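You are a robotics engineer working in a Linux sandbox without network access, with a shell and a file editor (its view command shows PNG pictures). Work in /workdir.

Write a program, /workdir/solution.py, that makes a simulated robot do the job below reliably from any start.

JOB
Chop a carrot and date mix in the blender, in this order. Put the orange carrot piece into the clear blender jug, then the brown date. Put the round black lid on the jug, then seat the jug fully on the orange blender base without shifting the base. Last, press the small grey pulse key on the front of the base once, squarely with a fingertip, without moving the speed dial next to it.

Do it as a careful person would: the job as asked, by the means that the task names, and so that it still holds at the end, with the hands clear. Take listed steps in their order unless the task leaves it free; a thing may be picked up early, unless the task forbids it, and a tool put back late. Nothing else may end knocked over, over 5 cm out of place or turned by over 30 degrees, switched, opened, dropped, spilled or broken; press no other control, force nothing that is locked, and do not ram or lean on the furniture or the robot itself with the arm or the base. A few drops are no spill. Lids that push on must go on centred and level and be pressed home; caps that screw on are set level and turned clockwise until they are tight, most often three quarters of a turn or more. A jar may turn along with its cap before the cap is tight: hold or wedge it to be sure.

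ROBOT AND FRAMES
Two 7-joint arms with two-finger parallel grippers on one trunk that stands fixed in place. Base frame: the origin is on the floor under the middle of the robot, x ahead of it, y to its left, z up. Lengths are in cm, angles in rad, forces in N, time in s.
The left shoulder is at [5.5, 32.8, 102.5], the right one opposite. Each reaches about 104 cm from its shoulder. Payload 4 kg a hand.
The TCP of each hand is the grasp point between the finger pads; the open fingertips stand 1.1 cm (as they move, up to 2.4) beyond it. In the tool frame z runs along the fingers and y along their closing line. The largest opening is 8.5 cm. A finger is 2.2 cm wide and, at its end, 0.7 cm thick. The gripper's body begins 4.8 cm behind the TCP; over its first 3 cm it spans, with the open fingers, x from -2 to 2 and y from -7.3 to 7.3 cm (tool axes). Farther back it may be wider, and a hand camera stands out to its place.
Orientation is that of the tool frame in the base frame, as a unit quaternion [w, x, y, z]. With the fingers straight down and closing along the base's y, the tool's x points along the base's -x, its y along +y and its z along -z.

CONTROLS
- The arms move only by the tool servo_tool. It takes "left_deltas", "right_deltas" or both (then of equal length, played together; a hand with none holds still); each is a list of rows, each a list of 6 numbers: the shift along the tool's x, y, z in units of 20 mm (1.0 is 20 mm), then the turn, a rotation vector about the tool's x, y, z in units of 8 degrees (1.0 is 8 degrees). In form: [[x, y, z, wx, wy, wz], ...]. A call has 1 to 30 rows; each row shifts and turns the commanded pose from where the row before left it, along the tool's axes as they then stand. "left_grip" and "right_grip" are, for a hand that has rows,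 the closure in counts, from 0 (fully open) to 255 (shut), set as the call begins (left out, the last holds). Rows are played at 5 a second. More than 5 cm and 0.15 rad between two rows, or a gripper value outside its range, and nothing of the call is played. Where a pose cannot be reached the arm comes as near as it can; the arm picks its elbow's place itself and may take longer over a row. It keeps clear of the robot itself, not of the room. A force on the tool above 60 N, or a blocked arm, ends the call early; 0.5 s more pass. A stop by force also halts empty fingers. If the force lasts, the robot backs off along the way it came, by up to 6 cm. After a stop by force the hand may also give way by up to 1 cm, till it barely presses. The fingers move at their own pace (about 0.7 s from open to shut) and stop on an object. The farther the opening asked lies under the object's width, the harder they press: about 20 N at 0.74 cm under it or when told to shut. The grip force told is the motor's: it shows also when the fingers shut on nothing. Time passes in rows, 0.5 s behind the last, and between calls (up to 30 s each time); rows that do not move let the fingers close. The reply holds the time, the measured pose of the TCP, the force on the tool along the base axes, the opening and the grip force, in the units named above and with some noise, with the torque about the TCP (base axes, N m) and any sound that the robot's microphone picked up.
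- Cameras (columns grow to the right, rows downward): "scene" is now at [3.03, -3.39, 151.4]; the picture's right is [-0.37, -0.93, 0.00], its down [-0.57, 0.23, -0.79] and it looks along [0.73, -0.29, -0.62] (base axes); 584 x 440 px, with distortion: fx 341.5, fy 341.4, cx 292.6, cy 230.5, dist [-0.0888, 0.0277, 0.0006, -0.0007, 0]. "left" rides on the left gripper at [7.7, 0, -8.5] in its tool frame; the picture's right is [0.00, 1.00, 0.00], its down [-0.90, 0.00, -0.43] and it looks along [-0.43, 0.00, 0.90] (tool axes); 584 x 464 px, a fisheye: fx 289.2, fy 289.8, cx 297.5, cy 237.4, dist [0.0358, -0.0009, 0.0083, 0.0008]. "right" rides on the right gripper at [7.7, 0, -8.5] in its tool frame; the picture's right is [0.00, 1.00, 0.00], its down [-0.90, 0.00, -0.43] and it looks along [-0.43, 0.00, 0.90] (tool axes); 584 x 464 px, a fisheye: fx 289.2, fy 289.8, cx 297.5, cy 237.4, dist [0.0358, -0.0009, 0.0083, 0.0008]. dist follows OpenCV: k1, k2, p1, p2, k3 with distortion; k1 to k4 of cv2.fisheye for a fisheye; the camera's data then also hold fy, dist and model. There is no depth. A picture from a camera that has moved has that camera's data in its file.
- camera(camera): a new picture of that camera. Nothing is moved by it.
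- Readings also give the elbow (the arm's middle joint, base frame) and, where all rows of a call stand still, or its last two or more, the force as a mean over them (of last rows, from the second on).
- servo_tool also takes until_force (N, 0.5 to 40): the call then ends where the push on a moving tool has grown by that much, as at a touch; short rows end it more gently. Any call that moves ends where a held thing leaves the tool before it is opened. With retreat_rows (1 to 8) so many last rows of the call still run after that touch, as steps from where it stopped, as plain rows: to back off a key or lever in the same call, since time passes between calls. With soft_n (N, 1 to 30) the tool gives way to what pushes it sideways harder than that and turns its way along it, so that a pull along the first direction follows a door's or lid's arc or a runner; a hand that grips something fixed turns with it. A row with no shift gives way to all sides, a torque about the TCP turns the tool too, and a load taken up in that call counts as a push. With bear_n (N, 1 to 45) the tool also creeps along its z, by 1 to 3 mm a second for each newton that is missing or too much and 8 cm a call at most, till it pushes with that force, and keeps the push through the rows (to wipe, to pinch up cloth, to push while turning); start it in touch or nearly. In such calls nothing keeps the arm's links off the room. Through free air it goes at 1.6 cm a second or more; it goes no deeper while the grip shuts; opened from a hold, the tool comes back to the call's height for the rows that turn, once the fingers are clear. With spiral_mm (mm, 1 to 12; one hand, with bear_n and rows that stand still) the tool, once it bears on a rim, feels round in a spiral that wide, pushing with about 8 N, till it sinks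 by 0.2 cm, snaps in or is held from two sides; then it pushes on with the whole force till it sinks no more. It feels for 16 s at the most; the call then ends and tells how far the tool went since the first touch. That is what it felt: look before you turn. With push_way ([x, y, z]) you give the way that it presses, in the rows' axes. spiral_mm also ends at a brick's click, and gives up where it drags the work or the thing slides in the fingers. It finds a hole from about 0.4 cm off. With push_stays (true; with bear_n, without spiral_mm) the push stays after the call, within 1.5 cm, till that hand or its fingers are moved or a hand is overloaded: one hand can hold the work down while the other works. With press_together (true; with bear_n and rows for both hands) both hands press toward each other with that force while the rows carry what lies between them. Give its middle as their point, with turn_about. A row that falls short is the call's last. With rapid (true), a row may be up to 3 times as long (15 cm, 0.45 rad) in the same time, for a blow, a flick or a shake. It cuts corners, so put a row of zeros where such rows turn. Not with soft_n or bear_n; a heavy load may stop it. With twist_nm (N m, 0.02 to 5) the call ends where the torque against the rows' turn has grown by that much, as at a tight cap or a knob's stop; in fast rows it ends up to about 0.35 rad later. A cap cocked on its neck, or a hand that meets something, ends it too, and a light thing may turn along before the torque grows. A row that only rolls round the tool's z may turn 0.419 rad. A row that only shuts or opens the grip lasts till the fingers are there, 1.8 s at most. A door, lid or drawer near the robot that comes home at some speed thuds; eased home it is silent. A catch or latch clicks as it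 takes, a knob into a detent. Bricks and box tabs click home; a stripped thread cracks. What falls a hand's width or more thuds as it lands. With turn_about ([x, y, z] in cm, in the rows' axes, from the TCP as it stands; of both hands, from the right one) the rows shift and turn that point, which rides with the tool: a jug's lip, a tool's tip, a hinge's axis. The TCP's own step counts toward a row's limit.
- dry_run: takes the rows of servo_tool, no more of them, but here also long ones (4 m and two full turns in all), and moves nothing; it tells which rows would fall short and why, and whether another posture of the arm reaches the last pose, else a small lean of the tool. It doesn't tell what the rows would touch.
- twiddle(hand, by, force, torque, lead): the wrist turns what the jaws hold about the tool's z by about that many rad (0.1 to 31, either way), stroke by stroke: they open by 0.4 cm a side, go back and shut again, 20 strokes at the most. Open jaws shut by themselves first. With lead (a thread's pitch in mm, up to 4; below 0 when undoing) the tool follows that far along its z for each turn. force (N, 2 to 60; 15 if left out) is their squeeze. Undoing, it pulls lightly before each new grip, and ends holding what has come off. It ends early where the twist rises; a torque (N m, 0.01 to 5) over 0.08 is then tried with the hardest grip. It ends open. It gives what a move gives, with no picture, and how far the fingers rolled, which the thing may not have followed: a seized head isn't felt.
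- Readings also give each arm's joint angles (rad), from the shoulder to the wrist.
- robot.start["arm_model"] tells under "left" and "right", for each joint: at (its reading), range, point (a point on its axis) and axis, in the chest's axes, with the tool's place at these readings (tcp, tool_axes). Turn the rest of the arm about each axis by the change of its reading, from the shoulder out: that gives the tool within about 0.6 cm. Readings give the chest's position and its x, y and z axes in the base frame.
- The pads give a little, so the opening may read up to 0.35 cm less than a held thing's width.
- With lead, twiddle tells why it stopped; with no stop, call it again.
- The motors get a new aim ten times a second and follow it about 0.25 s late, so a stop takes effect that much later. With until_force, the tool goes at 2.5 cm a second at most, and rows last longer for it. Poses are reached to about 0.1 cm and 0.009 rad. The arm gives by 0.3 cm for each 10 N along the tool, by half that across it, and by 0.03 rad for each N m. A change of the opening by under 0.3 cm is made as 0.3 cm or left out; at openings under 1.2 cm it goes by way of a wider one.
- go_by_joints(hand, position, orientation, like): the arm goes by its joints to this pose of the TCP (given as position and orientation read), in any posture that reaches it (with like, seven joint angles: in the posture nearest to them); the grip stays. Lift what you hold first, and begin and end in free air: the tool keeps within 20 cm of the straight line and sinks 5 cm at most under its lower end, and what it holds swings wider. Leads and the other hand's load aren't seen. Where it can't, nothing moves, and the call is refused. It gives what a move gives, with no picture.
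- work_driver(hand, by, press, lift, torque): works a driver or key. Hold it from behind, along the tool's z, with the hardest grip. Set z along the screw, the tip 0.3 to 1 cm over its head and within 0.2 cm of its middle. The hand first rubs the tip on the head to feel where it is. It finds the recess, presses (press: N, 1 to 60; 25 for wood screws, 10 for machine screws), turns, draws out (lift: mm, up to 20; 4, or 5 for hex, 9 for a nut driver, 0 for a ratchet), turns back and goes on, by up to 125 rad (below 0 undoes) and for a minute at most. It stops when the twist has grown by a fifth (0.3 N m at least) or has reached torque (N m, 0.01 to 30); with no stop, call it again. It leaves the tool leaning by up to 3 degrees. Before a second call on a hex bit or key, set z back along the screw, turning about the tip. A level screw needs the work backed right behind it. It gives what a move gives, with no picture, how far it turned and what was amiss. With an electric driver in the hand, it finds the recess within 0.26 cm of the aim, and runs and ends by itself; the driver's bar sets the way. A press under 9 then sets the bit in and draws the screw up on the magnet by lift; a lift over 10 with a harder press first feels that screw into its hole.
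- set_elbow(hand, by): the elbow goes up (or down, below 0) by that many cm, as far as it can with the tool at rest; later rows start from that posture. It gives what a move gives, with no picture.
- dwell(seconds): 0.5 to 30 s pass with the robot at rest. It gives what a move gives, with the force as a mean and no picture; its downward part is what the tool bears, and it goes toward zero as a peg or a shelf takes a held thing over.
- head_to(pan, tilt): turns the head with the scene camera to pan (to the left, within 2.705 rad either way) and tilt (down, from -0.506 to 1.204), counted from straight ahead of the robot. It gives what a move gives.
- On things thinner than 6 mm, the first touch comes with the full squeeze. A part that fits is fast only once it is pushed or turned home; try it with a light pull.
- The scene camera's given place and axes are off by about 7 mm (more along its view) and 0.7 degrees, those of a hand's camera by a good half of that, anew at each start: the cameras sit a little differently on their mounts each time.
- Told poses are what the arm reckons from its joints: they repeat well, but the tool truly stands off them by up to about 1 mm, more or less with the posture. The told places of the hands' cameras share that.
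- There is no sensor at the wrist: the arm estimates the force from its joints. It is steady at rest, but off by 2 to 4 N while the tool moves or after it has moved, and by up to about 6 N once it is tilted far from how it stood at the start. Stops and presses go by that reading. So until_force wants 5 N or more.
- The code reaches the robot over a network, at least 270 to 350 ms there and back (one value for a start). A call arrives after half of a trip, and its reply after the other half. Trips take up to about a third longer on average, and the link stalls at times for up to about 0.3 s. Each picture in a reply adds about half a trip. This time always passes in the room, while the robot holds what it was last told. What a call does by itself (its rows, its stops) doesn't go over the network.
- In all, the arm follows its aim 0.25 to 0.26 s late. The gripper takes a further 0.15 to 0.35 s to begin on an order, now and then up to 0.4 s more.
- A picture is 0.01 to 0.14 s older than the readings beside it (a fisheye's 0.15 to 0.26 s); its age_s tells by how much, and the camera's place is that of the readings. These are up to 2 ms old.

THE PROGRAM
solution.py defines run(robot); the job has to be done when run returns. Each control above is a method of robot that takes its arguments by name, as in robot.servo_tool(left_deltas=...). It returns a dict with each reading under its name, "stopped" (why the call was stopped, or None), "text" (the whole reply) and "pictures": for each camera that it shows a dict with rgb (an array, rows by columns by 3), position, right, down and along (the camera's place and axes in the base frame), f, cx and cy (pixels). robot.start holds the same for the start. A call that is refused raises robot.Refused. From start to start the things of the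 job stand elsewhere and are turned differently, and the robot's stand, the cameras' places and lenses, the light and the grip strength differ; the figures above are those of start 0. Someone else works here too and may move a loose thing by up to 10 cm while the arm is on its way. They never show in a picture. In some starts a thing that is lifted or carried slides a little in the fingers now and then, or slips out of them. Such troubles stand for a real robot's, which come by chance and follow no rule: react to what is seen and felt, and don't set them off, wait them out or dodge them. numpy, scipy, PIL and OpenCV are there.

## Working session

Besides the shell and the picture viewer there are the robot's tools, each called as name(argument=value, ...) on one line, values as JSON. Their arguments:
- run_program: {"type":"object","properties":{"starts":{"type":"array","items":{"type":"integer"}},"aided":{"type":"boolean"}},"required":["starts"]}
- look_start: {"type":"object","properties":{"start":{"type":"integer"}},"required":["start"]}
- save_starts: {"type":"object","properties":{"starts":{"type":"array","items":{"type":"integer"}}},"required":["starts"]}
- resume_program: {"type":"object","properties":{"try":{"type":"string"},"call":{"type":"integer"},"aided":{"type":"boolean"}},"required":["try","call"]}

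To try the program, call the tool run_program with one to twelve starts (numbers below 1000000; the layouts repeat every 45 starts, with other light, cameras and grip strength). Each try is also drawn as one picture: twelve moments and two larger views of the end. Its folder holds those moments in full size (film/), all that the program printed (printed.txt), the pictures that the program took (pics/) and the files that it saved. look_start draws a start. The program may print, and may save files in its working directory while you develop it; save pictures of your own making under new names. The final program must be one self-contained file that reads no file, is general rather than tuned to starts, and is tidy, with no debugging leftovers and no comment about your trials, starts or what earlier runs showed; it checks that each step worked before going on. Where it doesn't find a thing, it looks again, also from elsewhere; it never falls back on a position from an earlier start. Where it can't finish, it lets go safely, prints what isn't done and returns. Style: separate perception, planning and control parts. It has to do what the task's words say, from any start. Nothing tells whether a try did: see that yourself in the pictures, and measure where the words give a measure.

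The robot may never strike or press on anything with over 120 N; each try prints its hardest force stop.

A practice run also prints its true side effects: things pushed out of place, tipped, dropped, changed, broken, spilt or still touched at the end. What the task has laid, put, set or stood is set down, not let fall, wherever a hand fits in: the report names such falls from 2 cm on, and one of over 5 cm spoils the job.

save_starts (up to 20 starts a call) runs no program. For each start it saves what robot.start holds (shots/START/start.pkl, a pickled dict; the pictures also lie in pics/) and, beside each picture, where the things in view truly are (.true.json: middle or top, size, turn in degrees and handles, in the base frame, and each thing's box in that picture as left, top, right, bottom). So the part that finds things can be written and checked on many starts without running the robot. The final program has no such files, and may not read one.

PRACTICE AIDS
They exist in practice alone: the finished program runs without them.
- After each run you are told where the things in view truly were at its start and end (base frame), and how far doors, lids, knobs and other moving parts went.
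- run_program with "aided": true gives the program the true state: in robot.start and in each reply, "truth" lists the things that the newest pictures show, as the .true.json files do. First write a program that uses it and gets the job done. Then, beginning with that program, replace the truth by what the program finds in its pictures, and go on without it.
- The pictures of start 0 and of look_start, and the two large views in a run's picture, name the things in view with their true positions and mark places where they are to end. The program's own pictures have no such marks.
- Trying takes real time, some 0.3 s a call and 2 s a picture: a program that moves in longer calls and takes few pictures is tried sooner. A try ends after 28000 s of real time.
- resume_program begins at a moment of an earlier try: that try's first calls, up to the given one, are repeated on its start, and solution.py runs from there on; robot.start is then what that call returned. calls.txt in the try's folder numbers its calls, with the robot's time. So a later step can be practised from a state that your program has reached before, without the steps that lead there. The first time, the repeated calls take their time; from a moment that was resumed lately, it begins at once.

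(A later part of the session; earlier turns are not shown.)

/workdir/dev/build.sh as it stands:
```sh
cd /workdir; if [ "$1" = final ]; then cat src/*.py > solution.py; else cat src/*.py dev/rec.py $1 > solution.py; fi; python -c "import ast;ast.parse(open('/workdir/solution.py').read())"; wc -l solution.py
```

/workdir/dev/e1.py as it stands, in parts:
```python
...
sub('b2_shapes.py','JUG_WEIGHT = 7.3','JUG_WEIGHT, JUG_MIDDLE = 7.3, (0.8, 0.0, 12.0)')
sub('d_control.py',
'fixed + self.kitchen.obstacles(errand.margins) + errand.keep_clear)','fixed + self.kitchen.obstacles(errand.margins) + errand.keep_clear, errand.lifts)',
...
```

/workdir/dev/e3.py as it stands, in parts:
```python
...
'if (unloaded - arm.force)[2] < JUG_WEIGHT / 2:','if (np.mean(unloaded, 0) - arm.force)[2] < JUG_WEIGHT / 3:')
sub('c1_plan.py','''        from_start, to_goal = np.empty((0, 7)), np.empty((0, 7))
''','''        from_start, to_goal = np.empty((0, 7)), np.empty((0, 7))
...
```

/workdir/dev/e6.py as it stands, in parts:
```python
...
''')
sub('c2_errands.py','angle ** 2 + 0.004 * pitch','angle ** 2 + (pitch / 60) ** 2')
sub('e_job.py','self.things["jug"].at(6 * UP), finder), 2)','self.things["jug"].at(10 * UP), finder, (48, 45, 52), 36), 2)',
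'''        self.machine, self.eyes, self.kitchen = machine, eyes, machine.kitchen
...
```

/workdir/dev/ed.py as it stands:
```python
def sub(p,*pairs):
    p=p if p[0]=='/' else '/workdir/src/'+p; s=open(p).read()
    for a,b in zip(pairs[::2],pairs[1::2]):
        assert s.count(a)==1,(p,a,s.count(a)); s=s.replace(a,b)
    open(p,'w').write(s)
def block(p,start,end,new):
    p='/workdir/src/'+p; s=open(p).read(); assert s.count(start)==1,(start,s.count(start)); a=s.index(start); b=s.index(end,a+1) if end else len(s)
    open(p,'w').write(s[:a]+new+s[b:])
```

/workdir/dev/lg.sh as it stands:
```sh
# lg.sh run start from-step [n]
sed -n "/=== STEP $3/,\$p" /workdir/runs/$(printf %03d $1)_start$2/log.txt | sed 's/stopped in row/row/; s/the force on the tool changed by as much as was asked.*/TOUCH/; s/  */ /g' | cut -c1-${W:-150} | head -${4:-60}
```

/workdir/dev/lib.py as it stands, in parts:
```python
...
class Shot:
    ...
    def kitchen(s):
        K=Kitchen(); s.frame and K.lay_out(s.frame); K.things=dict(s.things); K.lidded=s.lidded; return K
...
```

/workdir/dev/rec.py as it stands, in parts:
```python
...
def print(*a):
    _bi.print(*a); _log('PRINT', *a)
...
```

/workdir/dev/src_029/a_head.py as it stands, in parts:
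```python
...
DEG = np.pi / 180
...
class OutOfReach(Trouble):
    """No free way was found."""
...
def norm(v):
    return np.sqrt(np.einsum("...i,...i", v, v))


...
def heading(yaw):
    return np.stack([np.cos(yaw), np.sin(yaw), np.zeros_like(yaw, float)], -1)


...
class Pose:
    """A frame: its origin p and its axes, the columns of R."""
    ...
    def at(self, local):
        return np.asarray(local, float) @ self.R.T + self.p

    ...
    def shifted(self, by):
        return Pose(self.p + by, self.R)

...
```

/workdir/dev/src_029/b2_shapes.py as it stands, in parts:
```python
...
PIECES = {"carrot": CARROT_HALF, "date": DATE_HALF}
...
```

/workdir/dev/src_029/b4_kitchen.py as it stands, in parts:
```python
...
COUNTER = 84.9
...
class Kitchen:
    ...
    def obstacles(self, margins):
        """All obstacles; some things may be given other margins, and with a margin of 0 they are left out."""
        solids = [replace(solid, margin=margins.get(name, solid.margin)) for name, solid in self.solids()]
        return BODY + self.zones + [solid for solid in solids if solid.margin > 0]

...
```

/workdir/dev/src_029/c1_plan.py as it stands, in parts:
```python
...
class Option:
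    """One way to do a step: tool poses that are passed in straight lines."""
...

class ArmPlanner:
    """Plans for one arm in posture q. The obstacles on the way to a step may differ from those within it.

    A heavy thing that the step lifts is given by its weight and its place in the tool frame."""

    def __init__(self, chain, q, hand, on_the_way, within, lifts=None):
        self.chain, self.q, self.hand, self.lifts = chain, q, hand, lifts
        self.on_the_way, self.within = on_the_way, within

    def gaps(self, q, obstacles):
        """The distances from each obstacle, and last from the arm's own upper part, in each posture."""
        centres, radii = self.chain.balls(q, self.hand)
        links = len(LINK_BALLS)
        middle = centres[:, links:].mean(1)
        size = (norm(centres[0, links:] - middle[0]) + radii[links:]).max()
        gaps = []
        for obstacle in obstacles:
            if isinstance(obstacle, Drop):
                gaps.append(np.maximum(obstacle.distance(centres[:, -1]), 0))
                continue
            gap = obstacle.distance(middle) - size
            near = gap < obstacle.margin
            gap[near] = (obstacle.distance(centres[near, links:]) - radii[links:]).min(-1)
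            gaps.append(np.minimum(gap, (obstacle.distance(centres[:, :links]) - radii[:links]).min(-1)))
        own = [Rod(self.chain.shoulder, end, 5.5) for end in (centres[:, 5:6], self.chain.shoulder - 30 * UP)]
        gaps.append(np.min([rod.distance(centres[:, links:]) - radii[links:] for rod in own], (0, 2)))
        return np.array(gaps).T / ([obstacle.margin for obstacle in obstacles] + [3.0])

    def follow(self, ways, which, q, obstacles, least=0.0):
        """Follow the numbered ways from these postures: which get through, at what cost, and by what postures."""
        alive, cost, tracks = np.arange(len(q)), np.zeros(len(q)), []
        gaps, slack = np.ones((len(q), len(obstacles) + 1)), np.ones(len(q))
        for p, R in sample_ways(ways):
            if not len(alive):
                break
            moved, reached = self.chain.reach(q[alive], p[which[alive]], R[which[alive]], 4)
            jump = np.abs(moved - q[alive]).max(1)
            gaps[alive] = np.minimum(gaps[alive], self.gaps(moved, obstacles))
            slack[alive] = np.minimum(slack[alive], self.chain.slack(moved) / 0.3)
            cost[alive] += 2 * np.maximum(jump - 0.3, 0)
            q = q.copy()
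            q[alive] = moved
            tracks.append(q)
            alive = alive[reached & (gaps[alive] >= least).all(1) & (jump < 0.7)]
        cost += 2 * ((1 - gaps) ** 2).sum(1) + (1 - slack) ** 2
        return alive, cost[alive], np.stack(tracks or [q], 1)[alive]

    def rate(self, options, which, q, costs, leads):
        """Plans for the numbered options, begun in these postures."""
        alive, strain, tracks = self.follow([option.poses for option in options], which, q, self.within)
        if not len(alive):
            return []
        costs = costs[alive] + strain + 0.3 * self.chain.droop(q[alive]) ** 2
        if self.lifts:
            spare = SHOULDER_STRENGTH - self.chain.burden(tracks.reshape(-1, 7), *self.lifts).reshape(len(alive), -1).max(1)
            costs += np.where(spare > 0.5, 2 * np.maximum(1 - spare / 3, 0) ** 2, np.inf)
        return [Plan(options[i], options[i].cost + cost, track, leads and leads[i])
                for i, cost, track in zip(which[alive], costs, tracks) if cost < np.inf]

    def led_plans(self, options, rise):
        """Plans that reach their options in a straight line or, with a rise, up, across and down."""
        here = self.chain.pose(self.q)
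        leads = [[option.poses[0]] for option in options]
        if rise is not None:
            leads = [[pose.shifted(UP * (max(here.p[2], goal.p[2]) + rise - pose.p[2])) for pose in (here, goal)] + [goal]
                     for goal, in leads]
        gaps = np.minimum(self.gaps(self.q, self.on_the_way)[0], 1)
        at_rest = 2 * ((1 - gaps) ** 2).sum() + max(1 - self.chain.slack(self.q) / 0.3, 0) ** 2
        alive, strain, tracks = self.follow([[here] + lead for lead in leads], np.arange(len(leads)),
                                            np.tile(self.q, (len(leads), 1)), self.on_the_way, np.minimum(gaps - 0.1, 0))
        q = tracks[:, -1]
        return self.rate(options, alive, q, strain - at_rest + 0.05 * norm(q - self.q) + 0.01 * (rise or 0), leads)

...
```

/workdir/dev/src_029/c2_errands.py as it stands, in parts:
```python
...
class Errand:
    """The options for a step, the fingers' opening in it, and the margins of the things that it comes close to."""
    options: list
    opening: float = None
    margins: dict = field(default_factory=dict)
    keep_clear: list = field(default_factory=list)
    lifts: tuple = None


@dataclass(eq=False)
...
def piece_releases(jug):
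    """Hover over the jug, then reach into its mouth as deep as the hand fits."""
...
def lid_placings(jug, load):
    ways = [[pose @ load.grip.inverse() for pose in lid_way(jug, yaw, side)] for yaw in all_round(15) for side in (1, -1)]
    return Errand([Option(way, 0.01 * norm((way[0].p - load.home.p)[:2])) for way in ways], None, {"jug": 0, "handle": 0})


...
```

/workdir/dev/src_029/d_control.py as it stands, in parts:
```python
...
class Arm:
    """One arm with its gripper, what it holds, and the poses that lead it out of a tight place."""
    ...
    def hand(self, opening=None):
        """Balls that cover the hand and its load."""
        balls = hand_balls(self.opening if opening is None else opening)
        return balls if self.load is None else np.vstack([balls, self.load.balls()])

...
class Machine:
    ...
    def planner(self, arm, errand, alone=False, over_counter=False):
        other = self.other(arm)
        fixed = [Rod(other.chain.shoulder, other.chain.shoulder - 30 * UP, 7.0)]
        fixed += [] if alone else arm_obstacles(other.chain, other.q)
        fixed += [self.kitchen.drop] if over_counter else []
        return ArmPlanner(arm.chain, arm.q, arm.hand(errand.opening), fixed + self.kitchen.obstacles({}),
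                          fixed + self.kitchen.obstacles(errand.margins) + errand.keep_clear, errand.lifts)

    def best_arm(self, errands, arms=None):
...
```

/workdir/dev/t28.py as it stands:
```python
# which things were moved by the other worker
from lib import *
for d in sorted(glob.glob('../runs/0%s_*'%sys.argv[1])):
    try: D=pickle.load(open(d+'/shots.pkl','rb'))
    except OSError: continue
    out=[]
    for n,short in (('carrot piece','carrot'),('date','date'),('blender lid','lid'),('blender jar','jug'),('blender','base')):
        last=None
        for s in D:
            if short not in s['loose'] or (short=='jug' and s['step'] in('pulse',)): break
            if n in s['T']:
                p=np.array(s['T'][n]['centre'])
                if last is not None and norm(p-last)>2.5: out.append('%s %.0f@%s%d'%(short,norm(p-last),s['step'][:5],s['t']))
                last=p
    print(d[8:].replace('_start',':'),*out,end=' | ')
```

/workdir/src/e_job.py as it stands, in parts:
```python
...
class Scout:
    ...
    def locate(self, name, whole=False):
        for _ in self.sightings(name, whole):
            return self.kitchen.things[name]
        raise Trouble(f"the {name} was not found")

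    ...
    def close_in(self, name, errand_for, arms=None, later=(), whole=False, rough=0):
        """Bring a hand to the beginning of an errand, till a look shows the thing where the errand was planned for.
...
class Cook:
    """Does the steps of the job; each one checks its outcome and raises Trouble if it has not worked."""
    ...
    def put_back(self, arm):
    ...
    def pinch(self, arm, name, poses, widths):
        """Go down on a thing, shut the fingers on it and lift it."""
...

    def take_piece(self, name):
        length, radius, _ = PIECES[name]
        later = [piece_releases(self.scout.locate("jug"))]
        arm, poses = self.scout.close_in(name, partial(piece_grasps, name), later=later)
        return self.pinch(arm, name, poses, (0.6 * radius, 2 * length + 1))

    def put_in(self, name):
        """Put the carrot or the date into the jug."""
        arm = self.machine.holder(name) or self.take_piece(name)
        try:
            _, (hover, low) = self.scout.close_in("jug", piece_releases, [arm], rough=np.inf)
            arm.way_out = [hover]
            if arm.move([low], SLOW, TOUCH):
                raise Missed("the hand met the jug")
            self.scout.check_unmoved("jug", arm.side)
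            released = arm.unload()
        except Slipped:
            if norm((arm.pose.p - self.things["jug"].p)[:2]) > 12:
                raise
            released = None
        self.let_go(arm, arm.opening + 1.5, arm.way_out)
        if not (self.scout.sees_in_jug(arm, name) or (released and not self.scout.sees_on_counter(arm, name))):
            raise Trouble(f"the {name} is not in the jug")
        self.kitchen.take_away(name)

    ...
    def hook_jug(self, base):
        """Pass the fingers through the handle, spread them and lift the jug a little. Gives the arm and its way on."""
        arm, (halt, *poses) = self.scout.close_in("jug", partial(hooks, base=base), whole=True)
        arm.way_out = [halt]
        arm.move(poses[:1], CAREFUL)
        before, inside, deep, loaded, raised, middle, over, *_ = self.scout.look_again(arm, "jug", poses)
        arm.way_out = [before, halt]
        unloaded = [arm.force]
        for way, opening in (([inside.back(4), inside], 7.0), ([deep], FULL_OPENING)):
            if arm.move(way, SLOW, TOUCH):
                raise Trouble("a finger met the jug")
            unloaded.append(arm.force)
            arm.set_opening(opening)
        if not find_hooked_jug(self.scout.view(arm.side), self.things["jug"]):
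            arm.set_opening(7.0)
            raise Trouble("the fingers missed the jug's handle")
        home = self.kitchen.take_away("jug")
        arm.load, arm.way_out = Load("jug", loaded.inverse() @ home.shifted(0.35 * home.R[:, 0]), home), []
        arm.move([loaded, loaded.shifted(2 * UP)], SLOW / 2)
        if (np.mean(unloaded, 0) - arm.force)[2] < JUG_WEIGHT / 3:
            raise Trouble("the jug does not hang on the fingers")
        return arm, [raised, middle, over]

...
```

```bash
cd /workdir && cat > dev/msum.py <<'EOF'
import sys,re
t=open('/workdir/dev/o0.txt').read()+open('/workdir/dev/o1.txt').read()
print('done',t.count('Done.'))
for b in re.findall(r'.*?gap \(.*?\) \[.*?\]\n',t,re.S):
    g=re.search(r'gap \((\S+),',b); w=re.findall(r'\[([\d., ]+)\]\s*$',b)
    if 'Trouble' in b or float(g[1])<0.8 or max(map(float,w[0].split(',')))>4: print(re.sub(r'\s+',' ',re.sub(r'\{.*?\}','',b))[:330])
if 'Traceback' in t: print(t[t.index('Traceback'):][:2500])
EOF
python dev/msum.py
```

```text
done 43
 moved jug [-14.16 24.86] -123 3 -4 Trouble: neither arm finds room for it. Trouble: neither arm finds room for it. Trouble: neither arm finds room for it. Trouble: neither arm finds room for it. Trouble: neither arm finds room for it. Not done: put the lid on; seat the jug on the base; press the pulse key; take the hand away. l
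 moved jug [-19.96 15.87] -154 43 2 Trouble: neither arm finds room for it. Trouble: neither arm finds room for it. Trouble: neither arm finds room for it. Trouble: neither arm finds room for it. Trouble: neither arm finds room for it. Not done: put the date into the jug; put the lid on; seat the jug on the base; press the pulse
```

```bash
cd /workdir/dev && cat > /tmp/e.py <<'EOF'
from ed import *
sub('c1_plan.py','''    def follow(self, ways, which, q, obstacles, least=0.0):''','''    def follow(self, ways, which, q, obstacles, least):''',
'''        cost += 2 * ((1 - gaps) ** 2).sum(1) + (1 - slack) ** 2
''','''        cost += crowding(gaps) + (1 - slack) ** 2
''',
'''        """Plans for the numbered options, begun in these postures."""
        alive, strain, tracks = self.follow([option.poses for option in options], which, q, self.within)
''','''        """Plans for the numbered options, begun in these postures. At need they may graze the obstacles' ample shapes."""
        alive, strain, tracks = self.follow([option.poses for option in options], which, q, self.within, -0.25)
''',
'''at_rest = 2 * ((1 - gaps) ** 2).sum() + max''','''at_rest = crowding(gaps) + max''',
'''class ArmPlanner:''','''def crowding(gaps):
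    """The cost of passing obstacles at these shares of their margins."""
    return (2 * (1 - gaps) ** 2 + 4 * (gaps < 0)).sum(-1)


class ArmPlanner:''',
'''        """The distances from each obstacle, and last from the arm's own upper part, in each posture."""''',
'''        """In each posture, the distances from each obstacle and last from the arm's own upper part, counted in margins."""''')
block('e_job.py','''    def take_piece(self, name):''','''    def put_in(self, name):''','''    def pinch_piece(self, name, later=()):
        length, radius, _ = PIECES[name]
        arm, poses = self.scout.close_in(name, partial(piece_grasps, name), later=later)
        return self.pinch(arm, name, poses, (0.6 * radius, 2 * length + 1))

    def take_piece(self, name):
        """Take a piece with an arm that also reaches the jug; failing that, first lay it where both arms reach it."""
        later = [piece_releases(self.scout.locate("jug"))]
        with suppress(OutOfReach):
            return self.pinch_piece(name, later)
        arm = self.pinch_piece(name)
        arm.load.home = Pose(self.kitchen.frame.at([-17, 57, 0]), arm.load.home.R)
        self.put_back(arm)
        return self.pinch_piece(name, later)

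''')
EOF
./py /tmp/e.py; MOVE=jug V=1 ./py mock.py 43 | cut -c1-120 | tail -n 22;  MOVE=jug ./py mock.py 3
```

```text
 moved jug [-19.96  15.87] -154
43 2    carrot R cost 0.75 (0.10) lead None route 1 [-22.  66.  11.] yaw 80 pitch 77 [ 0.55  0.88 -0.06  0.81 -0.11  1.3
   carrot R cost 0.10 (0.10) lead 1 route None [-22.  66.  11.] yaw 80 pitch 77 [ 0.55  0.88 -0.06  0.81 -0.11  1.32  0.
   carrot R cost 0.91 (0.05) lead 1 route None [-20.  16.  32.] yaw 27 pitch 75 [-0.19  0.56  0.17  0.71 -0.29  1.69  0.
   date R cost 9.87 (2.64) lead None route 2 [-8. 70.  9.] yaw 11 pitch 53 [0.68 0.95 0.   0.88 0.38 0.76 2.3 ] 4s
   date R cost 9.26 (2.64) lead 1 route None [-8. 70.  9.] yaw 11 pitch 53 [0.68 0.95 0.   0.88 0.38 0.76 2.3 ] 4s
   date R cost 1.61 (0.05) lead None route 2 [-20.  16.  32.] yaw -62 pitch 75 [-0.    0.61  0.11  0.62  0.16  1.76  2.2
   date R cost 0.05 (0.05) lead 1 route None [-20.  16.  32.] yaw -62 pitch 75 [-0.    0.61  0.11  0.62  0.16  1.76  2.2
   put_lid_on R cost 0.35 (0.15) lead 3 route None [-21.  44.  13.] yaw -22 pitch 72 [ 0.73  0.58  0.49  1.39 -0.07  0.9
   put_lid_on R cost 0.29 (0.04) lead 1 route None [-23.  45.  35.] yaw -17 pitch 71 [ 0.65  0.52  0.47  0.74 -0.07  1.6
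   seat_jug R cost 0.31 (0.05) lead 3 route None [-7.  5. 30.] yaw -32 pitch 50 [-0.17  0.6   0.05  0.92  0.21  0.98  2.
   seat_jug R cost 0.25 (0.00) lead 3 route None [-34.  24.  17.] yaw -61 pitch -2 [0.87 0.8  0.18 2.11 1.35 1.53 1.73] 
   seat_jug R cost 0.67 (0.01) lead None route 2 [-18.  11.  42.] yaw -32 pitch 34 [ 0.34  0.15  0.45  1.42  0.47  0.73 
   seat_jug R cost 0.01 (0.01) lead 1 route None [-18.  11.  42.] yaw -32 pitch 34 [ 0.34  0.15  0.45  1.42  0.47  0.73 
   pulse R cost 1.52 (1.22) lead 3 route None [-20.  -3.  12.] yaw -13 pitch 5 [-0.4   0.88  0.39  2.16 -2.67  1.49  1.2
   stand_back R cost 0.30 (0.07) lead 3 route None [-12.  23.  35.] yaw -62 pitch 31 [ 0.69  0.68  0.69  0.96 -2.57 -1.2
Done.
     lrrrrrr {'servo': 76, 'joints': 7, 'pics': 24} t 234 cpu 10 gap (-0.1, 'right', 14, 'date') [0.9, 9.9, 0.3, 0.7, 1.
 moved jug [-14.16  24.86] -123
3 -4 Done.
     lrrrrrr {'servo': 81, 'joints': 8, 'pics': 26} t 249 cpu 14 gap (2.0, 'right', 4, 'pulse') [1.9, 1.0, 6.4, 0.8, 1.4, 0.2]
```

```bash
cd /workdir/dev && cat > /tmp/e.py <<'EOF'
from ed import *
sub('c1_plan.py',
'''begun in these postures. At need they may graze the obstacles' ample shapes."""
        alive, strain, tracks = self.follow([option.poses for option in options], which, q, self.within, -0.25)
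''','''begun in these postures."""
        alive, strain, tracks = self.follow([option.poses for option in options], which, q, self.within, -self.leeway)
''',
'''    A heavy thing that the step lifts is given by its weight and its place in the tool frame."""

    def __init__(self, chain, q, hand, on_the_way, within, lifts=None):
        self.chain, self.q, self.hand, self.lifts = chain, q, hand, lifts
        self.on_the_way, self.within = on_the_way, within
''','''    A heavy thing that the step lifts is given by its weight and its place in the tool frame. The obstacles' shapes
    are ample: at need, the step may enter them by its leeway, a share of their margins."""

    def __init__(self, chain, q, hand, on_the_way, within, lifts, leeway):
        self.chain, self.q, self.hand = chain, q, hand
        self.on_the_way, self.within = on_the_way, within
        self.lifts, self.leeway = lifts, leeway
''')
sub('c2_errands.py','''    lifts: tuple = None
''','''    lifts: tuple = None
    leeway: float = 0.0
''','''    return Errand([Option(way, 0.01 * norm((way[0].p - load.home.p)[:2])) for way in ways], None, {"jug": 0, "handle": 0})
''','''    options = [Option(way, 0.01 * norm((way[0].p - load.home.p)[:2])) for way in ways]
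    return Errand(options, None, {"jug": 0, "handle": 0}, leeway=0.3)
''')
sub('d_control.py','''        return ArmPlanner(arm.chain, arm.q, arm.hand(errand.opening), fixed + self.kitchen.obstacles({}),
                          fixed + self.kitchen.obstacles(errand.margins) + errand.keep_clear, errand.lifts)
''','''        on_the_way = fixed + self.kitchen.obstacles({})
        within = fixed + self.kitchen.obstacles(errand.margins) + errand.keep_clear
        return ArmPlanner(arm.chain, arm.q, arm.hand(errand.opening), on_the_way, within, errand.lifts, errand.leeway)
''')
EOF
./py /tmp/e.py; MOVE=jug V=1 ./py mock.py 43 | cut -c1-100 | grep -E "date|Done|Trou";  MOVE=jug ./py mock.py 3; cd ..; MOVE="lid date carrot" sh dev/mall.sh > /dev/null; python dev/msum.py
```

```text
   date L cost 1.33 (0.97) lead 1 route None [-5. 73. 10.] yaw -42 pitch 66 [-2.69 -0.97 -2.22  0.96
   date L cost 0.63 (0.35) lead 3 route None [-17.  64.   6.] yaw -42 pitch 65 [-2.32 -0.84 -2.19  1
   date L cost 0.34 (0.27) lead 1 route None [-28.  91.  33.] yaw -2 pitch 59 [-1.95 -0.08 -1.8   1.
   date R cost 0.74 (0.18) lead 1 route None [-19.  65.  11.] yaw -22 pitch 78 [ 0.64  0.99 -0.17  0
   date R cost 1.23 (0.05) lead 1 route None [-20.  16.  32.] yaw -62 pitch 75 [-0.04  0.61 -0.01  0
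Done.
     lrrrrrr {'servo': 90, 'joints': 3, 'pics': 25} t 268 cpu 12 gap (3.0, 'left', 14, 'date') [0.9,
 moved jug [-14.16  24.86] -123
3 -4 Done.
     lrrrrrr {'servo': 81, 'joints': 8, 'pics': 26} t 249 cpu 14 gap (2.0, 'right', 4, 'pulse') [1.9, 1.0, 6.4, 0.8, 1.4, 0.2]
done 45
 moved lid [-13.41 45.31] -1 moved date [-5.75 69.03] -71 moved carrot [-16.31 74.41] 94 10 1 Done. lrrrrrr t 227 cpu 16 gap (2.8, 'right', 14, 'date') [1.2, 4.2, 4.4, 1.4, 1.5, 0.3] 
 moved lid [-12.26 47.83] 0 moved date [-14.66 63.86] 67 moved carrot [-14.37 70.16] 73 22 0 Done. lrrrrrr t 251 cpu 24 gap (2.0, 'right', 14, 'put_lid_on') [1.6, 2.1, 4.3, 1.0, 1.6, 0.3] 
 moved lid [-14.09 46.84] 4 moved date [-18.43 74.07] 8 moved carrot [-15.62 70.59] 86 3 -4 Done. lrrrrrr t 244 cpu 17 gap (2.1, 'right', 14, 'carrot') [1.6, 0.8, 4.5, 1.0, 1.6, 0.3] 
 moved lid [-14.84 49.19] 5 moved date [-21.72 60.23] -43 moved carrot [-23.75 72.74] 92 11 -5 Done. lrrrrrr t 249 cpu 18 gap (3.5, 'right', 14, 'put_lid_on') [1.0, 1.6, 4.3, 1.0, 1.5, 0.3] 
 moved lid [-13.5 37.12] 0 moved date [-6.68 66.66] 62 moved carrot [-15.34 71.48] 64 21 0 Done. lrrrrrr t 254 cpu 19 gap (1.3, 'right', 14, 'date') [1.7, 5.6, 0.6, 1.0, 1.5, 0.2] 
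 moved lid [-18.39 49.13] -4 moved date [-13.88 59.59] 94 moved carrot [-17.6 63.39] 69 25 4 Done. lrrrrrr t 230 cpu 18 gap (2.5, 'right', 14, 'date') [1.6, 4.4, 1.2, 0.9, 1.4, 0.2] 
 moved lid [-14.83 47.96] -4 moved date [-10.67 68.14] 118 moved carrot [-22.4 58.85] 86 39 4 Done. lrrrrrr t 226 cpu 17 gap (2.0, 'right', 4, 'pulse') [1.7, 3.2, 4.4, 0.9, 1.8, 0.2] 
```

```bash
cd /workdir && cat > dev/x3.py <<'EOF'
# fault injection
_done = set(); _rng = np.random.default_rng()
def _once(k):
    if k in _done: return False
    _done.add(k); print('INJECT', k); return True
_sv = Arm.servo
def _servo(self, poses, still=1, **more):
    l = self.load
    if l and l.name in PIECES and len(poses) > 5 and poses[-1].p[2] > COUNTER + 15 and _once('drop ' + l.name):
        _sv(self, poses[:3 if l.name == 'carrot' else 6])
        _sv(self, [], 5, **{self.side + '_grip': 100}); _sv(self, [], 7, **{self.side + '_grip': 255})
    return _sv(self, poses, still, **more)
Arm.servo = _servo
_pp = Cook.pinch_piece
def _pinch(self, name, later=()):
    if name == 'date' and 1.2 < self.kitchen.frame.yaw / DEG < 10 and _once('relay'): raise OutOfReach('x')
    return _pp(self, name, later)
Cook.pinch_piece = _pinch
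_cy = Arm.carry
_off = {}
def _carry(self, poses, step, until_force=None):
    if self.load.name == 'lid' and len(poses) > 2 and _once('lid off'):
        d = 1.4 * heading(_rng.uniform(0, 7)); print(d); poses = [p.shifted(d) for p in poses]
    return _cy(self, poses, step, until_force)
Arm.carry = _carry
_lj = Cook.lower_jug
def _lower(self, arm, seat):
    if _once('seat off'):
        d = 1.0 * heading(_rng.uniform(0, 7)); print(d); seat = seat.shifted(d)
    return _lj(self, arm, seat)
Cook.lower_jug = _lower
EOF
sh dev/build.sh dev/x3.py
```

```text
2252 solution.py
```

run_program(starts=[88,106,137,177], aided=true)

```text
start 88: the program ran to its end; ended at 521 s after 211 calls; force stops 0; side effects: none; picture: runs/030_start88/film.png
truly, at the start (base frame, cm): carrot piece middle [60.6, 9.5, 86.3], turned -178.0 degrees; blender jar middle [63.2, -38.7, 97.5], turned 137.0 degrees; date middle [79.6, 13.5, 85.8], turned 160.0 degrees; blender lid middle [63.9, -15.0, 87.5], turned -178.0 degrees; blender jar mouth top [64.7, -37.0, 109.9], turned 137.0 degrees; blender drive top [84.5, -57.3, 101.5], turned -88.0 degrees; blender speed dial middle [73.3, -55.5, 95.7], turned to 0.0 degrees (shut 0.0, open 100.0); blender beater middle [64.7, -37.0, 88.0], turned to -0.0 degrees (shut 0.0, open 360.0); faceted water tumbler middle [70.6, 48.0, 93.8], turned -178.0 degrees; 20 litre water bottle middle [13.3, -66.0, 111.0], turned -178.0 degrees; 10 litre water bottle middle [34.7, -76.2, 108.0], turned -178.0 degrees
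truly, at the end (base frame, cm): carrot piece middle [81.5, -56.9, 105.0], turned -164.0 degrees; blender jar middle [83.0, -58.7, 114.0], turned 147.0 degrees; date middle [85.9, -54.3, 104.1], turned 11.0 degrees; blender lid middle [84.3, -56.7, 127.8], turned -180.0 degrees; blender jar mouth top [84.2, -56.8, 126.5], turned 147.0 degrees; blender pulse key middle [74.2, -61.7, 96.4], slid to -0.0 (shut 0.0, open 0.4); blender speed dial middle [73.3, -55.5, 95.7], turned to 0.0 degrees (shut 0.0, open 100.0); blender beater middle [84.2, -56.8, 104.5], turned to -34.5 degrees (shut 0.0, open 360.0); faceted water tumbler middle [70.6, 48.0, 93.8], turned -178.0 degrees; 10 litre water bottle middle [34.7, -76.2, 108.0], turned -178.0 degrees; small pail middle [78.3, -78.5, 103.0], turned -178.0 degrees; faceted water tumbler middle [79.4, 43.2, 93.8], turned -178.0 degrees; blender middle [84.4, -57.3, 93.9], turned -88.0 degrees; faceted water tumbler middle [72.5, 57.8, 93.8], turned -178.0 degrees; milk powder tin middle [78.3, -78.5, 90.7], turned -128.0 degrees; juicer switch middle [78.6, -32.6, 91.5], turned to -0.0 degrees (shut 0.0, open 44.0)
truly, parts that move: blender speed dial turns from 0 (shut) to 100 (open) degrees: 0 at the start, 0 to 0 on the way, 0 at the end; blender beater turns from 0 (shut) to 360 (open) degrees: -0 at the start, -40 to -0 on the way, -34.5 at the end; juicer switch turns from 0 (shut) to 44 (open) degrees: -0 at the start, -0 to -0 on the way, -0 at the end; tin low cupboard door turns from 0 (shut) to 100 (open) degrees: 0 at the start, 0 to 0 on the way, 0 at the end; end high cupboard door turns from 0 (shut) to 100 (open) degrees: 0 at the start, 0 to 0 on the way, 0 at the end; blender pulse key slides from 0 (shut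) to 4 (open) mm: -0 at the start, -0 to 4 on the way, -0 at the end
INJECT drop carrot
INJECT relay
INJECT drop date
INJECT lid off
[1.15 0.8  0.  ]
Trouble: the lid met the jug's rim.
INJECT seat off
[-0.48  0.88  0.  ]
Trouble: the jug does not go down into the base.
Trouble: the jug is not seated.
Done.
t 521 real 1013 cpu 38 pics 47

start 106: the program ran to its end; ended at 495 s after 208 calls; force stops 0; side effects: none; picture: runs/030_start106/film.png
truly, at the start (base frame, cm): carrot piece middle [61.8, -1.4, 86.3], turned 174.0 degrees; blender jar middle [57.5, -49.5, 97.5], turned 129.0 degrees; date middle [61.8, -8.2, 85.8], turned -177.0 degrees; blender lid middle [61.5, -26.2, 87.5], turned 174.0 degrees; blender pulse key middle [65.0, -73.8, 96.4], slid to -0.0 (shut 0.0, open 0.4); blender beater middle [59.2, -48.1, 88.0], turned to -0.0 degrees (shut 0.0, open 360.0); juicer switch middle [73.5, -45.7, 91.5], turned to -0.0 degrees (shut 0.0, open 44.0); faceted water tumbler middle [77.2, 35.2, 93.8], turned 174.0 degrees
truly, at the end (base frame, cm): carrot piece middle [73.3, -69.6, 105.6], turned 138.0 degrees; blender jar middle [73.9, -71.7, 114.0], turned 115.0 degrees; date middle [72.7, -73.2, 104.2], turned -58.0 degrees; blender lid middle [76.0, -70.7, 127.8], turned 148.0 degrees; blender drive top [75.9, -70.9, 101.5], turned -96.0 degrees; blender pulse key middle [65.1, -73.8, 96.4], slid to -0.0 (shut 0.0, open 0.4); blender speed dial middle [65.1, -67.6, 95.7], turned to 0.0 degrees (shut 0.0, open 100.0); blender beater middle [76.0, -70.8, 104.5], turned to 6277.6 degrees (shut 0.0, open 360.0); small pail middle [66.7, -91.1, 103.0], turned 174.0 degrees; 10 litre water bottle middle [23.9, -82.5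, 108.0], turned 174.0 degrees; blender middle [75.8, -70.9, 93.9], turned -96.0 degrees; milk powder tin middle [66.7, -91.1, 90.7], turned -136.0 degrees; faceted water tumbler middle [77.2, 35.2, 93.8], turned 174.0 degrees
truly, parts that move: blender pulse key slides from 0 (shut) to 4 (open) mm: -0 at the start, -0 to 4 on the way, -0 at the end; blender beater turns from 0 (shut) to 360 (open) degrees: -0 at the start, -7.8 to 6282.5 on the way, 6277.6 at the end; juicer switch turns from 0 (shut) to 44 (open) degrees: -0 at the start, -0 to -0 on the way, -0 at the end; blender speed dial turns from 0 (shut) to 100 (open) degrees: 0 at the start, 0 to 0 on the way, 0 at the end; tin low cupboard door turns from 0 (shut) to 100 (open) degrees: 0 at the start, 0 to 0 on the way, 0 at the end; end high cupboard door turns from 0 (shut) to 100 (open) degrees: 0 at the start, 0 to 0 on the way, 0 at the end
INJECT drop carrot
INJECT drop date
Trouble: the date slipped out of the fingers.
INJECT lid off
[ 1.22 -0.69  0.  ]
Trouble: the lid met the jug's rim.
INJECT seat off
[ 0.25 -0.97  0.  ]
Trouble: the jug does not lie right in the hand.
Done.
t 495 real 940 cpu 40 pics 52

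start 137: the program ran to its end; ended at 229 s after 84 calls; force stops 0; side effects: none; picture: runs/030_start137/film.png
truly, at the start (base frame, cm): carrot piece middle [29.8, 51.0, 86.3], turned -133.0 degrees; blender jar middle [65.9, 19.0, 97.5], turned -178.0 degrees; date middle [43.2, 47.0, 85.8], turned -154.0 degrees; blender lid middle [49.5, 36.1, 87.5], turned -133.0 degrees; blender jar mouth top [65.8, 21.2, 109.9], turned -178.0 degrees; blender drive top [94.1, 21.0, 101.5], turned -43.0 degrees; blender speed dial middle [84.9, 14.3, 95.7], turned to 0.0 degrees (shut 0.0, open 100.0); 10 litre water bottle middle [72.5, -27.7, 108.0], turned -133.0 degrees; 20 litre water bottle middle [50.2, -35.7, 111.0], turned -133.0 degrees; steel table spoon middle [47.7, 56.3, 94.1], turned 48.0 degrees; steel table spoon middle [46.6, 62.4, 94.1], turned -24.0 degrees; cutlery basket middle [51.3, 60.2, 91.5], turned -133.0 degrees; steel table spoon middle [56.4, 61.3, 94.0], turned -169.0 degrees; deep plastic bowl middle [62.1, -58.2, 115.4], turned -133.0 degrees; dish liquid bottle middle [34.3, -44.2, 102.9], turned -103.0 degrees; centrifugal juicer middle [70.0, 44.1, 102.9], turned -43.0 degrees
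truly, at the end (base frame, cm): carrot piece middle [64.5, 23.0, 88.5], turned 101.0 degrees; blender jar middle [65.8, 19.0, 97.5], turned -177.0 degrees; date middle [40.3, 63.4, 85.3], turned 133.0 degrees; blender lid middle [57.8, 33.2, 87.6], turned -133.0 degrees; blender jar mouth top [65.7, 21.2, 109.9], turned -177.0 degrees; blender drive top [94.1, 21.0, 101.5], turned -43.0 degrees; blender speed dial middle [84.9, 14.3, 95.7], turned to 0.0 degrees (shut 0.0, open 100.0); steel table spoon middle [46.6, 62.4, 94.1], turned -24.0 degrees; steel table spoon middle [51.9, 65.4, 94.0], turned -97.0 degrees; steel table spoon middle [47.7, 56.3, 94.1], turned 48.0 degrees; cutlery basket middle [51.3, 60.2, 91.5], turned -133.0 degrees; 10 litre water bottle middle [72.5, -27.7, 108.0], turned -133.0 degrees; steel table spoon middle [56.4, 61.3, 94.0], turned -169.0 degrees; steel table spoon middle [53.9, 55.7, 94.1], turned 119.0 degrees; 20 litre water bottle middle [50.2, -35.7, 111.0], turned -133.0 degrees; faceted water tumbler middle [19.1, 88.0, 93.8], turned -133.0 degrees
truly, parts that move: blender speed dial turns from 0 (shut) to 100 (open) degrees: 0 at the start, 0 to 0 on the way, 0 at the end; blender beater turns from 0 (shut) to 360 (open) degrees: -0 at the start, -0 to 7.4 on the way, 7.4 at the end; juicer switch turns from 0 (shut) to 44 (open) degrees: -0 at the start, -0 to -0 on the way, -0 at the end; blender pulse key slides from 0 (shut) to 4 (open) mm: -0 at the start, -0 to -0 on the way, -0 at the end
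INJECT drop carrot
Trouble: the carrot slipped out of the fingers.
INJECT drop date
Trouble: the date slipped out of the fingers.
Trouble: the fingers missed the date.
Trouble: the fingers missed the date.
Trouble: the fingers missed the date.
Trouble: the fingers missed the date.
Not done: put the date into the jug; put the lid on; seat the jug on the base; press the pulse key; take the hand away.
t 228 real 426 cpu 40 pics 21

start 177: the program ran to its end; ended at 602 s after 257 calls; force stops 0; side effects: date on the floor; picture: runs/030_start177/film.png
truly, at the start (base frame, cm): carrot piece middle [52.6, -35.8, 86.3], turned 138.0 degrees; blender jar middle [21.1, -72.4, 97.5], turned 93.0 degrees; date middle [48.6, -48.8, 85.8], turned -93.0 degrees; blender lid middle [36.5, -54.6, 87.5], turned 144.0 degrees; blender jar mouth top [23.3, -72.2, 109.9], turned 93.0 degrees; blender drive top [23.6, -100.5, 101.5], turned -132.0 degrees; blender speed dial middle [16.7, -91.5, 95.7], turned to 0.0 degrees (shut 0.0, open 100.0); steel table spoon middle [58.1, -53.6, 94.1], turned -42.0 degrees; steel table spoon middle [64.2, -52.4, 94.1], turned -114.0 degrees; steel table spoon middle [57.6, -59.9, 94.1], turned 30.0 degrees; steel table spoon middle [67.3, -57.7, 94.0], turned 174.0 degrees; cutlery basket middle [62.1, -57.2, 91.5], turned 138.0 degrees; steel table spoon middle [63.2, -62.3, 94.0], turned 102.0 degrees; faceted water tumbler middle [89.4, -24.6, 93.8], turned 138.0 degrees; faceted water tumbler middle [86.5, -15.0, 93.8], turned 138.0 degrees
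truly, at the end (base frame, cm): carrot piece middle [21.4, -70.3, 88.5], turned 138.0 degrees; blender jar middle [21.0, -72.4, 97.5], turned 93.0 degrees; date middle [-48.5, -74.7, 0.5], turned 36.0 degrees; blender lid middle [36.2, -54.9, 87.6], turned 144.0 degrees; blender jar mouth top [23.3, -72.2, 109.9], turned 93.0 degrees; blender drive top [23.6, -100.5, 101.5], turned -132.0 degrees; blender pulse key middle [13.1, -96.6, 96.4], slid to -0.0 (shut 0.0, open 0.4); blender speed dial middle [16.7, -91.5, 95.7], turned to 0.0 degrees (shut 0.0, open 100.0); blender beater middle [23.3, -72.2, 88.0], turned to -249.9 degrees (shut 0.0, open 360.0); 10 litre water bottle middle [-25.5, -79.7, 108.0], turned 138.0 degrees; blender middle [23.5, -100.5, 93.9], turned -132.0 degrees; small pail middle [4.4, -111.6, 103.0], turned 138.0 degrees; milk powder tin middle [4.4, -111.6, 90.7], turned -172.0 degrees; juicer switch middle [36.3, -78.6, 91.5], turned to -0.0 degrees (shut 0.0, open 44.0); blue-rimmed plate middle [-18.7, -114.2, 94.6], turned 157.0 degrees; round platter middle [-19.5, -116.2, 97.4], turned 158.0 degrees
truly, parts that move: blender speed dial turns from 0 (shut) to 100 (open) degrees: 0 at the start, 0 to 0 on the way, 0 at the end; tin low cupboard door turns from 0 (shut) to 100 (open) degrees: 0 at the start, 0 to 0 on the way, 0 at the end; blender beater turns from 0 (shut) to 360 (open) degrees: -0 at the start, -249.9 to -0 on the way, -249.9 at the end; blender pulse key slides from 0 (shut) to 4 (open) mm: -0 at the start, -0 to -0 on the way, -0 at the end; juicer switch turns from 0 (shut) to 44 (open) degrees: -0 at the start, -0 to -0 on the way, -0 at the end; end high cupboard door turns from 0 (shut) to 100 (open) degrees: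 0 at the start, 0 to 0 on the way, 0 at the end
INJECT drop carrot
Trouble: the carrot slipped out of the fingers.
INJECT drop date
Trouble: the date slipped out of the fingers.
Trouble: the date was not found.
Trouble: the date was not found.
Trouble: the date was not found.
Trouble: the date was not found.
Not done: put the date into the jug; put the lid on; seat the jug on the base; press the pulse key; take the hand away.
t 600 real 1011 cpu 134 pics 106
```

```bash
cd /workdir; f() { sed -n "/$2/,\$p" runs/030_start$1/log.txt | sed 's/stopped in row/row/; s/the force on the tool changed by as much as was asked.*/TOUCH/; s/  */ /g; s/(right hand)//; s/find_hooked_jug//' | grep -v " PIC " | cut -c1-${4:-135} | head -$3; }; f 88 "INJECT seat" 62
```

```text
 275 PRINT INJECT seat off
 275 PRINT [-0.48 0.88 0. ]
 275 HELD 26  s0.71 n82 err [-0.26 0.03 0.03] -1deg tilt 0.1/1
 277 R servo 6 [-5. -5. 35.4] F [-0.7 1.9 -7.5] T [-0.29 -0.18 0.08] w 8.48
 282 R servo 16 force=12.0 [-5. -5.1 33.7] F [-1.4 -1.8 0.7] T [ 0.16 -0.17 0.19] w 8.48
 283 R servo 5 [-4.9 -5. 35.5] F [-1.7 0. -8. ] T [-0.36 -0.15 0.3 ] w 8.52
 285 R servo 2 [-5. -5.1 35.8] F [-1.2 0. -7.6] T [-0.16 -0.13 0.32] w 8.52
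 285 HELD 27  s0.63 n88 err [-0.28 0.01 0.09] -3deg tilt 0.6/1
 287 R servo 3 [-4.5 -4.9 35.4] F [-1.1 1. -7.1] T [-0.19 -0.04 0.16] w 8.52
 291 R servo 16 force=12.0 [-4.6 -5. 33.8] F [-2.8 -0.4 0.1] T [-0.03 -0.07 0.21] w 8.48
 293 R servo 5 [-4.4 -4.9 35.5] F [-1.7 2.2 -7.7] T [-0.34 -0.11 0.13] w 8.52
 294 R servo 2 [-4.6 -5. 35.8] F [-0.5 1.4 -6.9] T [-0.17 -0.03 0.15] w 8.56
 294 HELD 28  s0.66 n85 err [-0.36 0.02 0.02] -3deg tilt 0.6/1
 296 R servo 3 [-4.1 -4.6 35.4] F [-0.4 2. -7.2] T [-0.24 0.05 -0.04] w 8.56
 300 R servo 16 force=12.0 [-4.1 -4.6 33.8] F [-3. 0.1 0.2] T [ 0.15 -0.15 0.37] w 8.48
 302 R servo 5 [-4. -4.5 35.6] F [-0.5 1.7 -7.9] T [-0.37 -0.13 0.08] w 8.56
 302 HELD 29  s0.62 n88 err [-0.28 0.02 0.06] -3deg tilt 0.3/1
 304 R servo 2 [-3.6 -4.2 35.6] F [-1.6 2.5 -6.9] T [-0.27 -0.06 0.13] w 8.6
 308 R servo 16 force=12.0 [-3.6 -4.3 33.9] F [-2. -0.2 -0.6] T [ 0.08 -0.39 0.31] w 8.48
 310 R servo 5 [-3.5 -4.2 35.7] F [-0.5 1. -7.9] T [-0.29 -0.08 0.12] w 8.56
 311 R servo 2 [-3.7 -4.3 35.9] F [-0.4 1.5 -7.7] T [-0.29 0. 0.18] w 8.6
 311 HELD 30  s0.65 n82 err [-0.38 -0.05 0.07] -3deg tilt 0.5/1
 313 R servo 3 [-4.2 -3.9 35.8] F [-0.6 0.8 -6.6] T [-0.11 0. 0.33] w 8.6
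 317 R servo 16 force=12.0 [-4.2 -3.8 34. ] F [-1.9 1.8 -0.7] T [-0.06 -0.27 -0.06] w 8.48
 319 R servo 5 [-4.2 -3.8 35.9] F [-1.1 1.2 -7.6] T [-0.35 -0.13 0.2 ] w 8.6
 319 HELD 31  s0.64 n84 err [-0.38 0.04 0.18] -3deg tilt 0.1/1
 321 R servo 3 [-4.3 -3.3 35.7] F [-1.6 1.5 -7.5] T [-0.43 -0.1 0.19] w 8.6
 326 R servo 16 force=12.0 [-4.4 -3.2 34. ] F [-1.4 -0.1 1.6] T [ 0.2 -0.13 0.14] w 8.48
 327 R servo 5 [-4.4 -3.2 35.8] F [ 1. 2. -8.2] T [-0.38 -0.29 -0.12] w 8.6
 327 HELD 32  s0.58 n89 err [-0.34 -0.05 0.17] -3deg tilt 0.1/2
 329 R servo 2 [-4. -3.3 35.9] F [-0.4 0.4 -7.8] T [-0.16 -0.13 0.09] w 8.56
 333 R servo 16 force=12.0 [-3.9 -3.3 34.1] F [-0.2 2.6 -0.3] T [ 0.11 -0.17 -0.12] w 8.44
 335 R servo 5 [-3.9 -3.3 35.9] F [-1.7 0.3 -7.5] T [-0.29 -0.01 0.28] w 8.6
 335 PRINT Trouble: the jug does not go down into the base.
 341 R servo 22 [-23.9 14.7 37. ] F [-0.9 0.8 -8.5] T [-0.49 0.03 0.2 ] w 8.56
 341 plan R cost 0.11 (0.00) lead 1 route None yaw -42 pitch -1 [0.49 0.71 0.22 2.29 2.11 1.4 1.47]
 343 R servo 7 [-23.7 15.8 19.5] F [-2.6 1.1 -8. ] T [-0.24 -0.29 0.38] w 8.56
 349 R servo 25 force=13.6 [-23.7 16. 16.4] F [-2.9 0.8 -1.5] T [ 0.1 -0.15 0.27] w 8.48
 351 R servo 7 [-23.9 14.9 15.8] F [-1.9 3.2 2.1] w 8.48
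 354 R servo 7 _grip=75 [-23.9 14.9 15.7] F [-1. 2. -0.7] w 6.0
 356 R servo 4 [-24.9 15.8 15.6] F [-1. 1.7 -1. ] w 6.0
 358 R servo 7 _grip=210 [-24.9 15.8 15.6] F [-0.8 1.5 -1. ] w 1.48
 360 R servo 5 [-28.9 19.6 15.5] F [-1.1 1.7 -0.2] w 1.48
 360 plan R cost 0.69 (0.05) lead None route 3 yaw -32 pitch 50 [-0.19 0.6 0. 0.92 0.25 0.99 2.74]
 365 R JOINTS err 0.02 q [ 0.38 0.56 -0.51 1.87 0.94 1.73 1.34] [-42.3 27.3 16.8] F [-0.7 0. 0.6] w 1.48
 368 R JOINTS err 0.05 q [-0.2 -0.21 -0.19 1.27 0.35 1.24 2.02] [-37.4 16.9 55.6] F [-0.6 0.4 -2.3] w 1.48
 371 R JOINTS err 0.03 q [-0.19 0.6 0. 0.92 0.25 0.99 2.74] [-7.3 4.6 29.9] F [-1.1 0.3 -0.5] w 1.48
 371 plan R cost 0.05 (0.05) lead 1 route None yaw -32 pitch 50 [-0.2 0.6 -0.03 0.91 0.27 0.99 2.72]
 372 R servo 2 [-7.4 4.7 29.9] F [-0.6 -0.8 -1.9] w 1.48
 376 R servo 7 _grip=0 [-7.4 4.7 29.9] F [-0.9 -0.1 -1.3] w 8.52
 376 see 33 r base s0.68 n150 err [-0.03 0.11 0.01] 1deg
 380 R servo 7 _grip=255 [-7.2 4.8 29.9] F [-0.9 0. -1.4] w 0.0
 380 plan R cost 0.51 (0.05) lead 3 route None yaw -63 pitch 2 [0.77 0.69 0.06 2.14 1.36 1.54 1.79]
 384 R servo 9 [-17.8 11.9 37.9] F [-0.4 0.5 -0.1] w 0.0
 387 R servo 9 [-34.5 23.4 38. ] F [-0.9 2.3 -0.3] w 0.0
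 389 R servo 8 [-34.6 23.4 18.3] F [-0.8 0.5 -0.4] w 0.0
 389 see 34 r base s0.87 n110 at [ 0.3 0. -0.1] yaw 2 tilt 0.0
 389 see 34 r jug s0.63 n145 err [ 0.03 0.08 -0.11] 2deg
 393 R servo 10 [-28. 18.4 15.6] F [-1.9 3.1 -1.8] w 0.0
 393 see 35 r base s0.90 n110 at [ 0.3 -0. -0. ] yaw 2 tilt 0.0
 393 see 35 r jug s0.49 n154 err [ 0.02 0.14 -0.08] 1deg
 397 R servo 13 force=8.0 [-23.6 15.4 15.9] F [-1.4 1.5 -2.3] w 0.0
```

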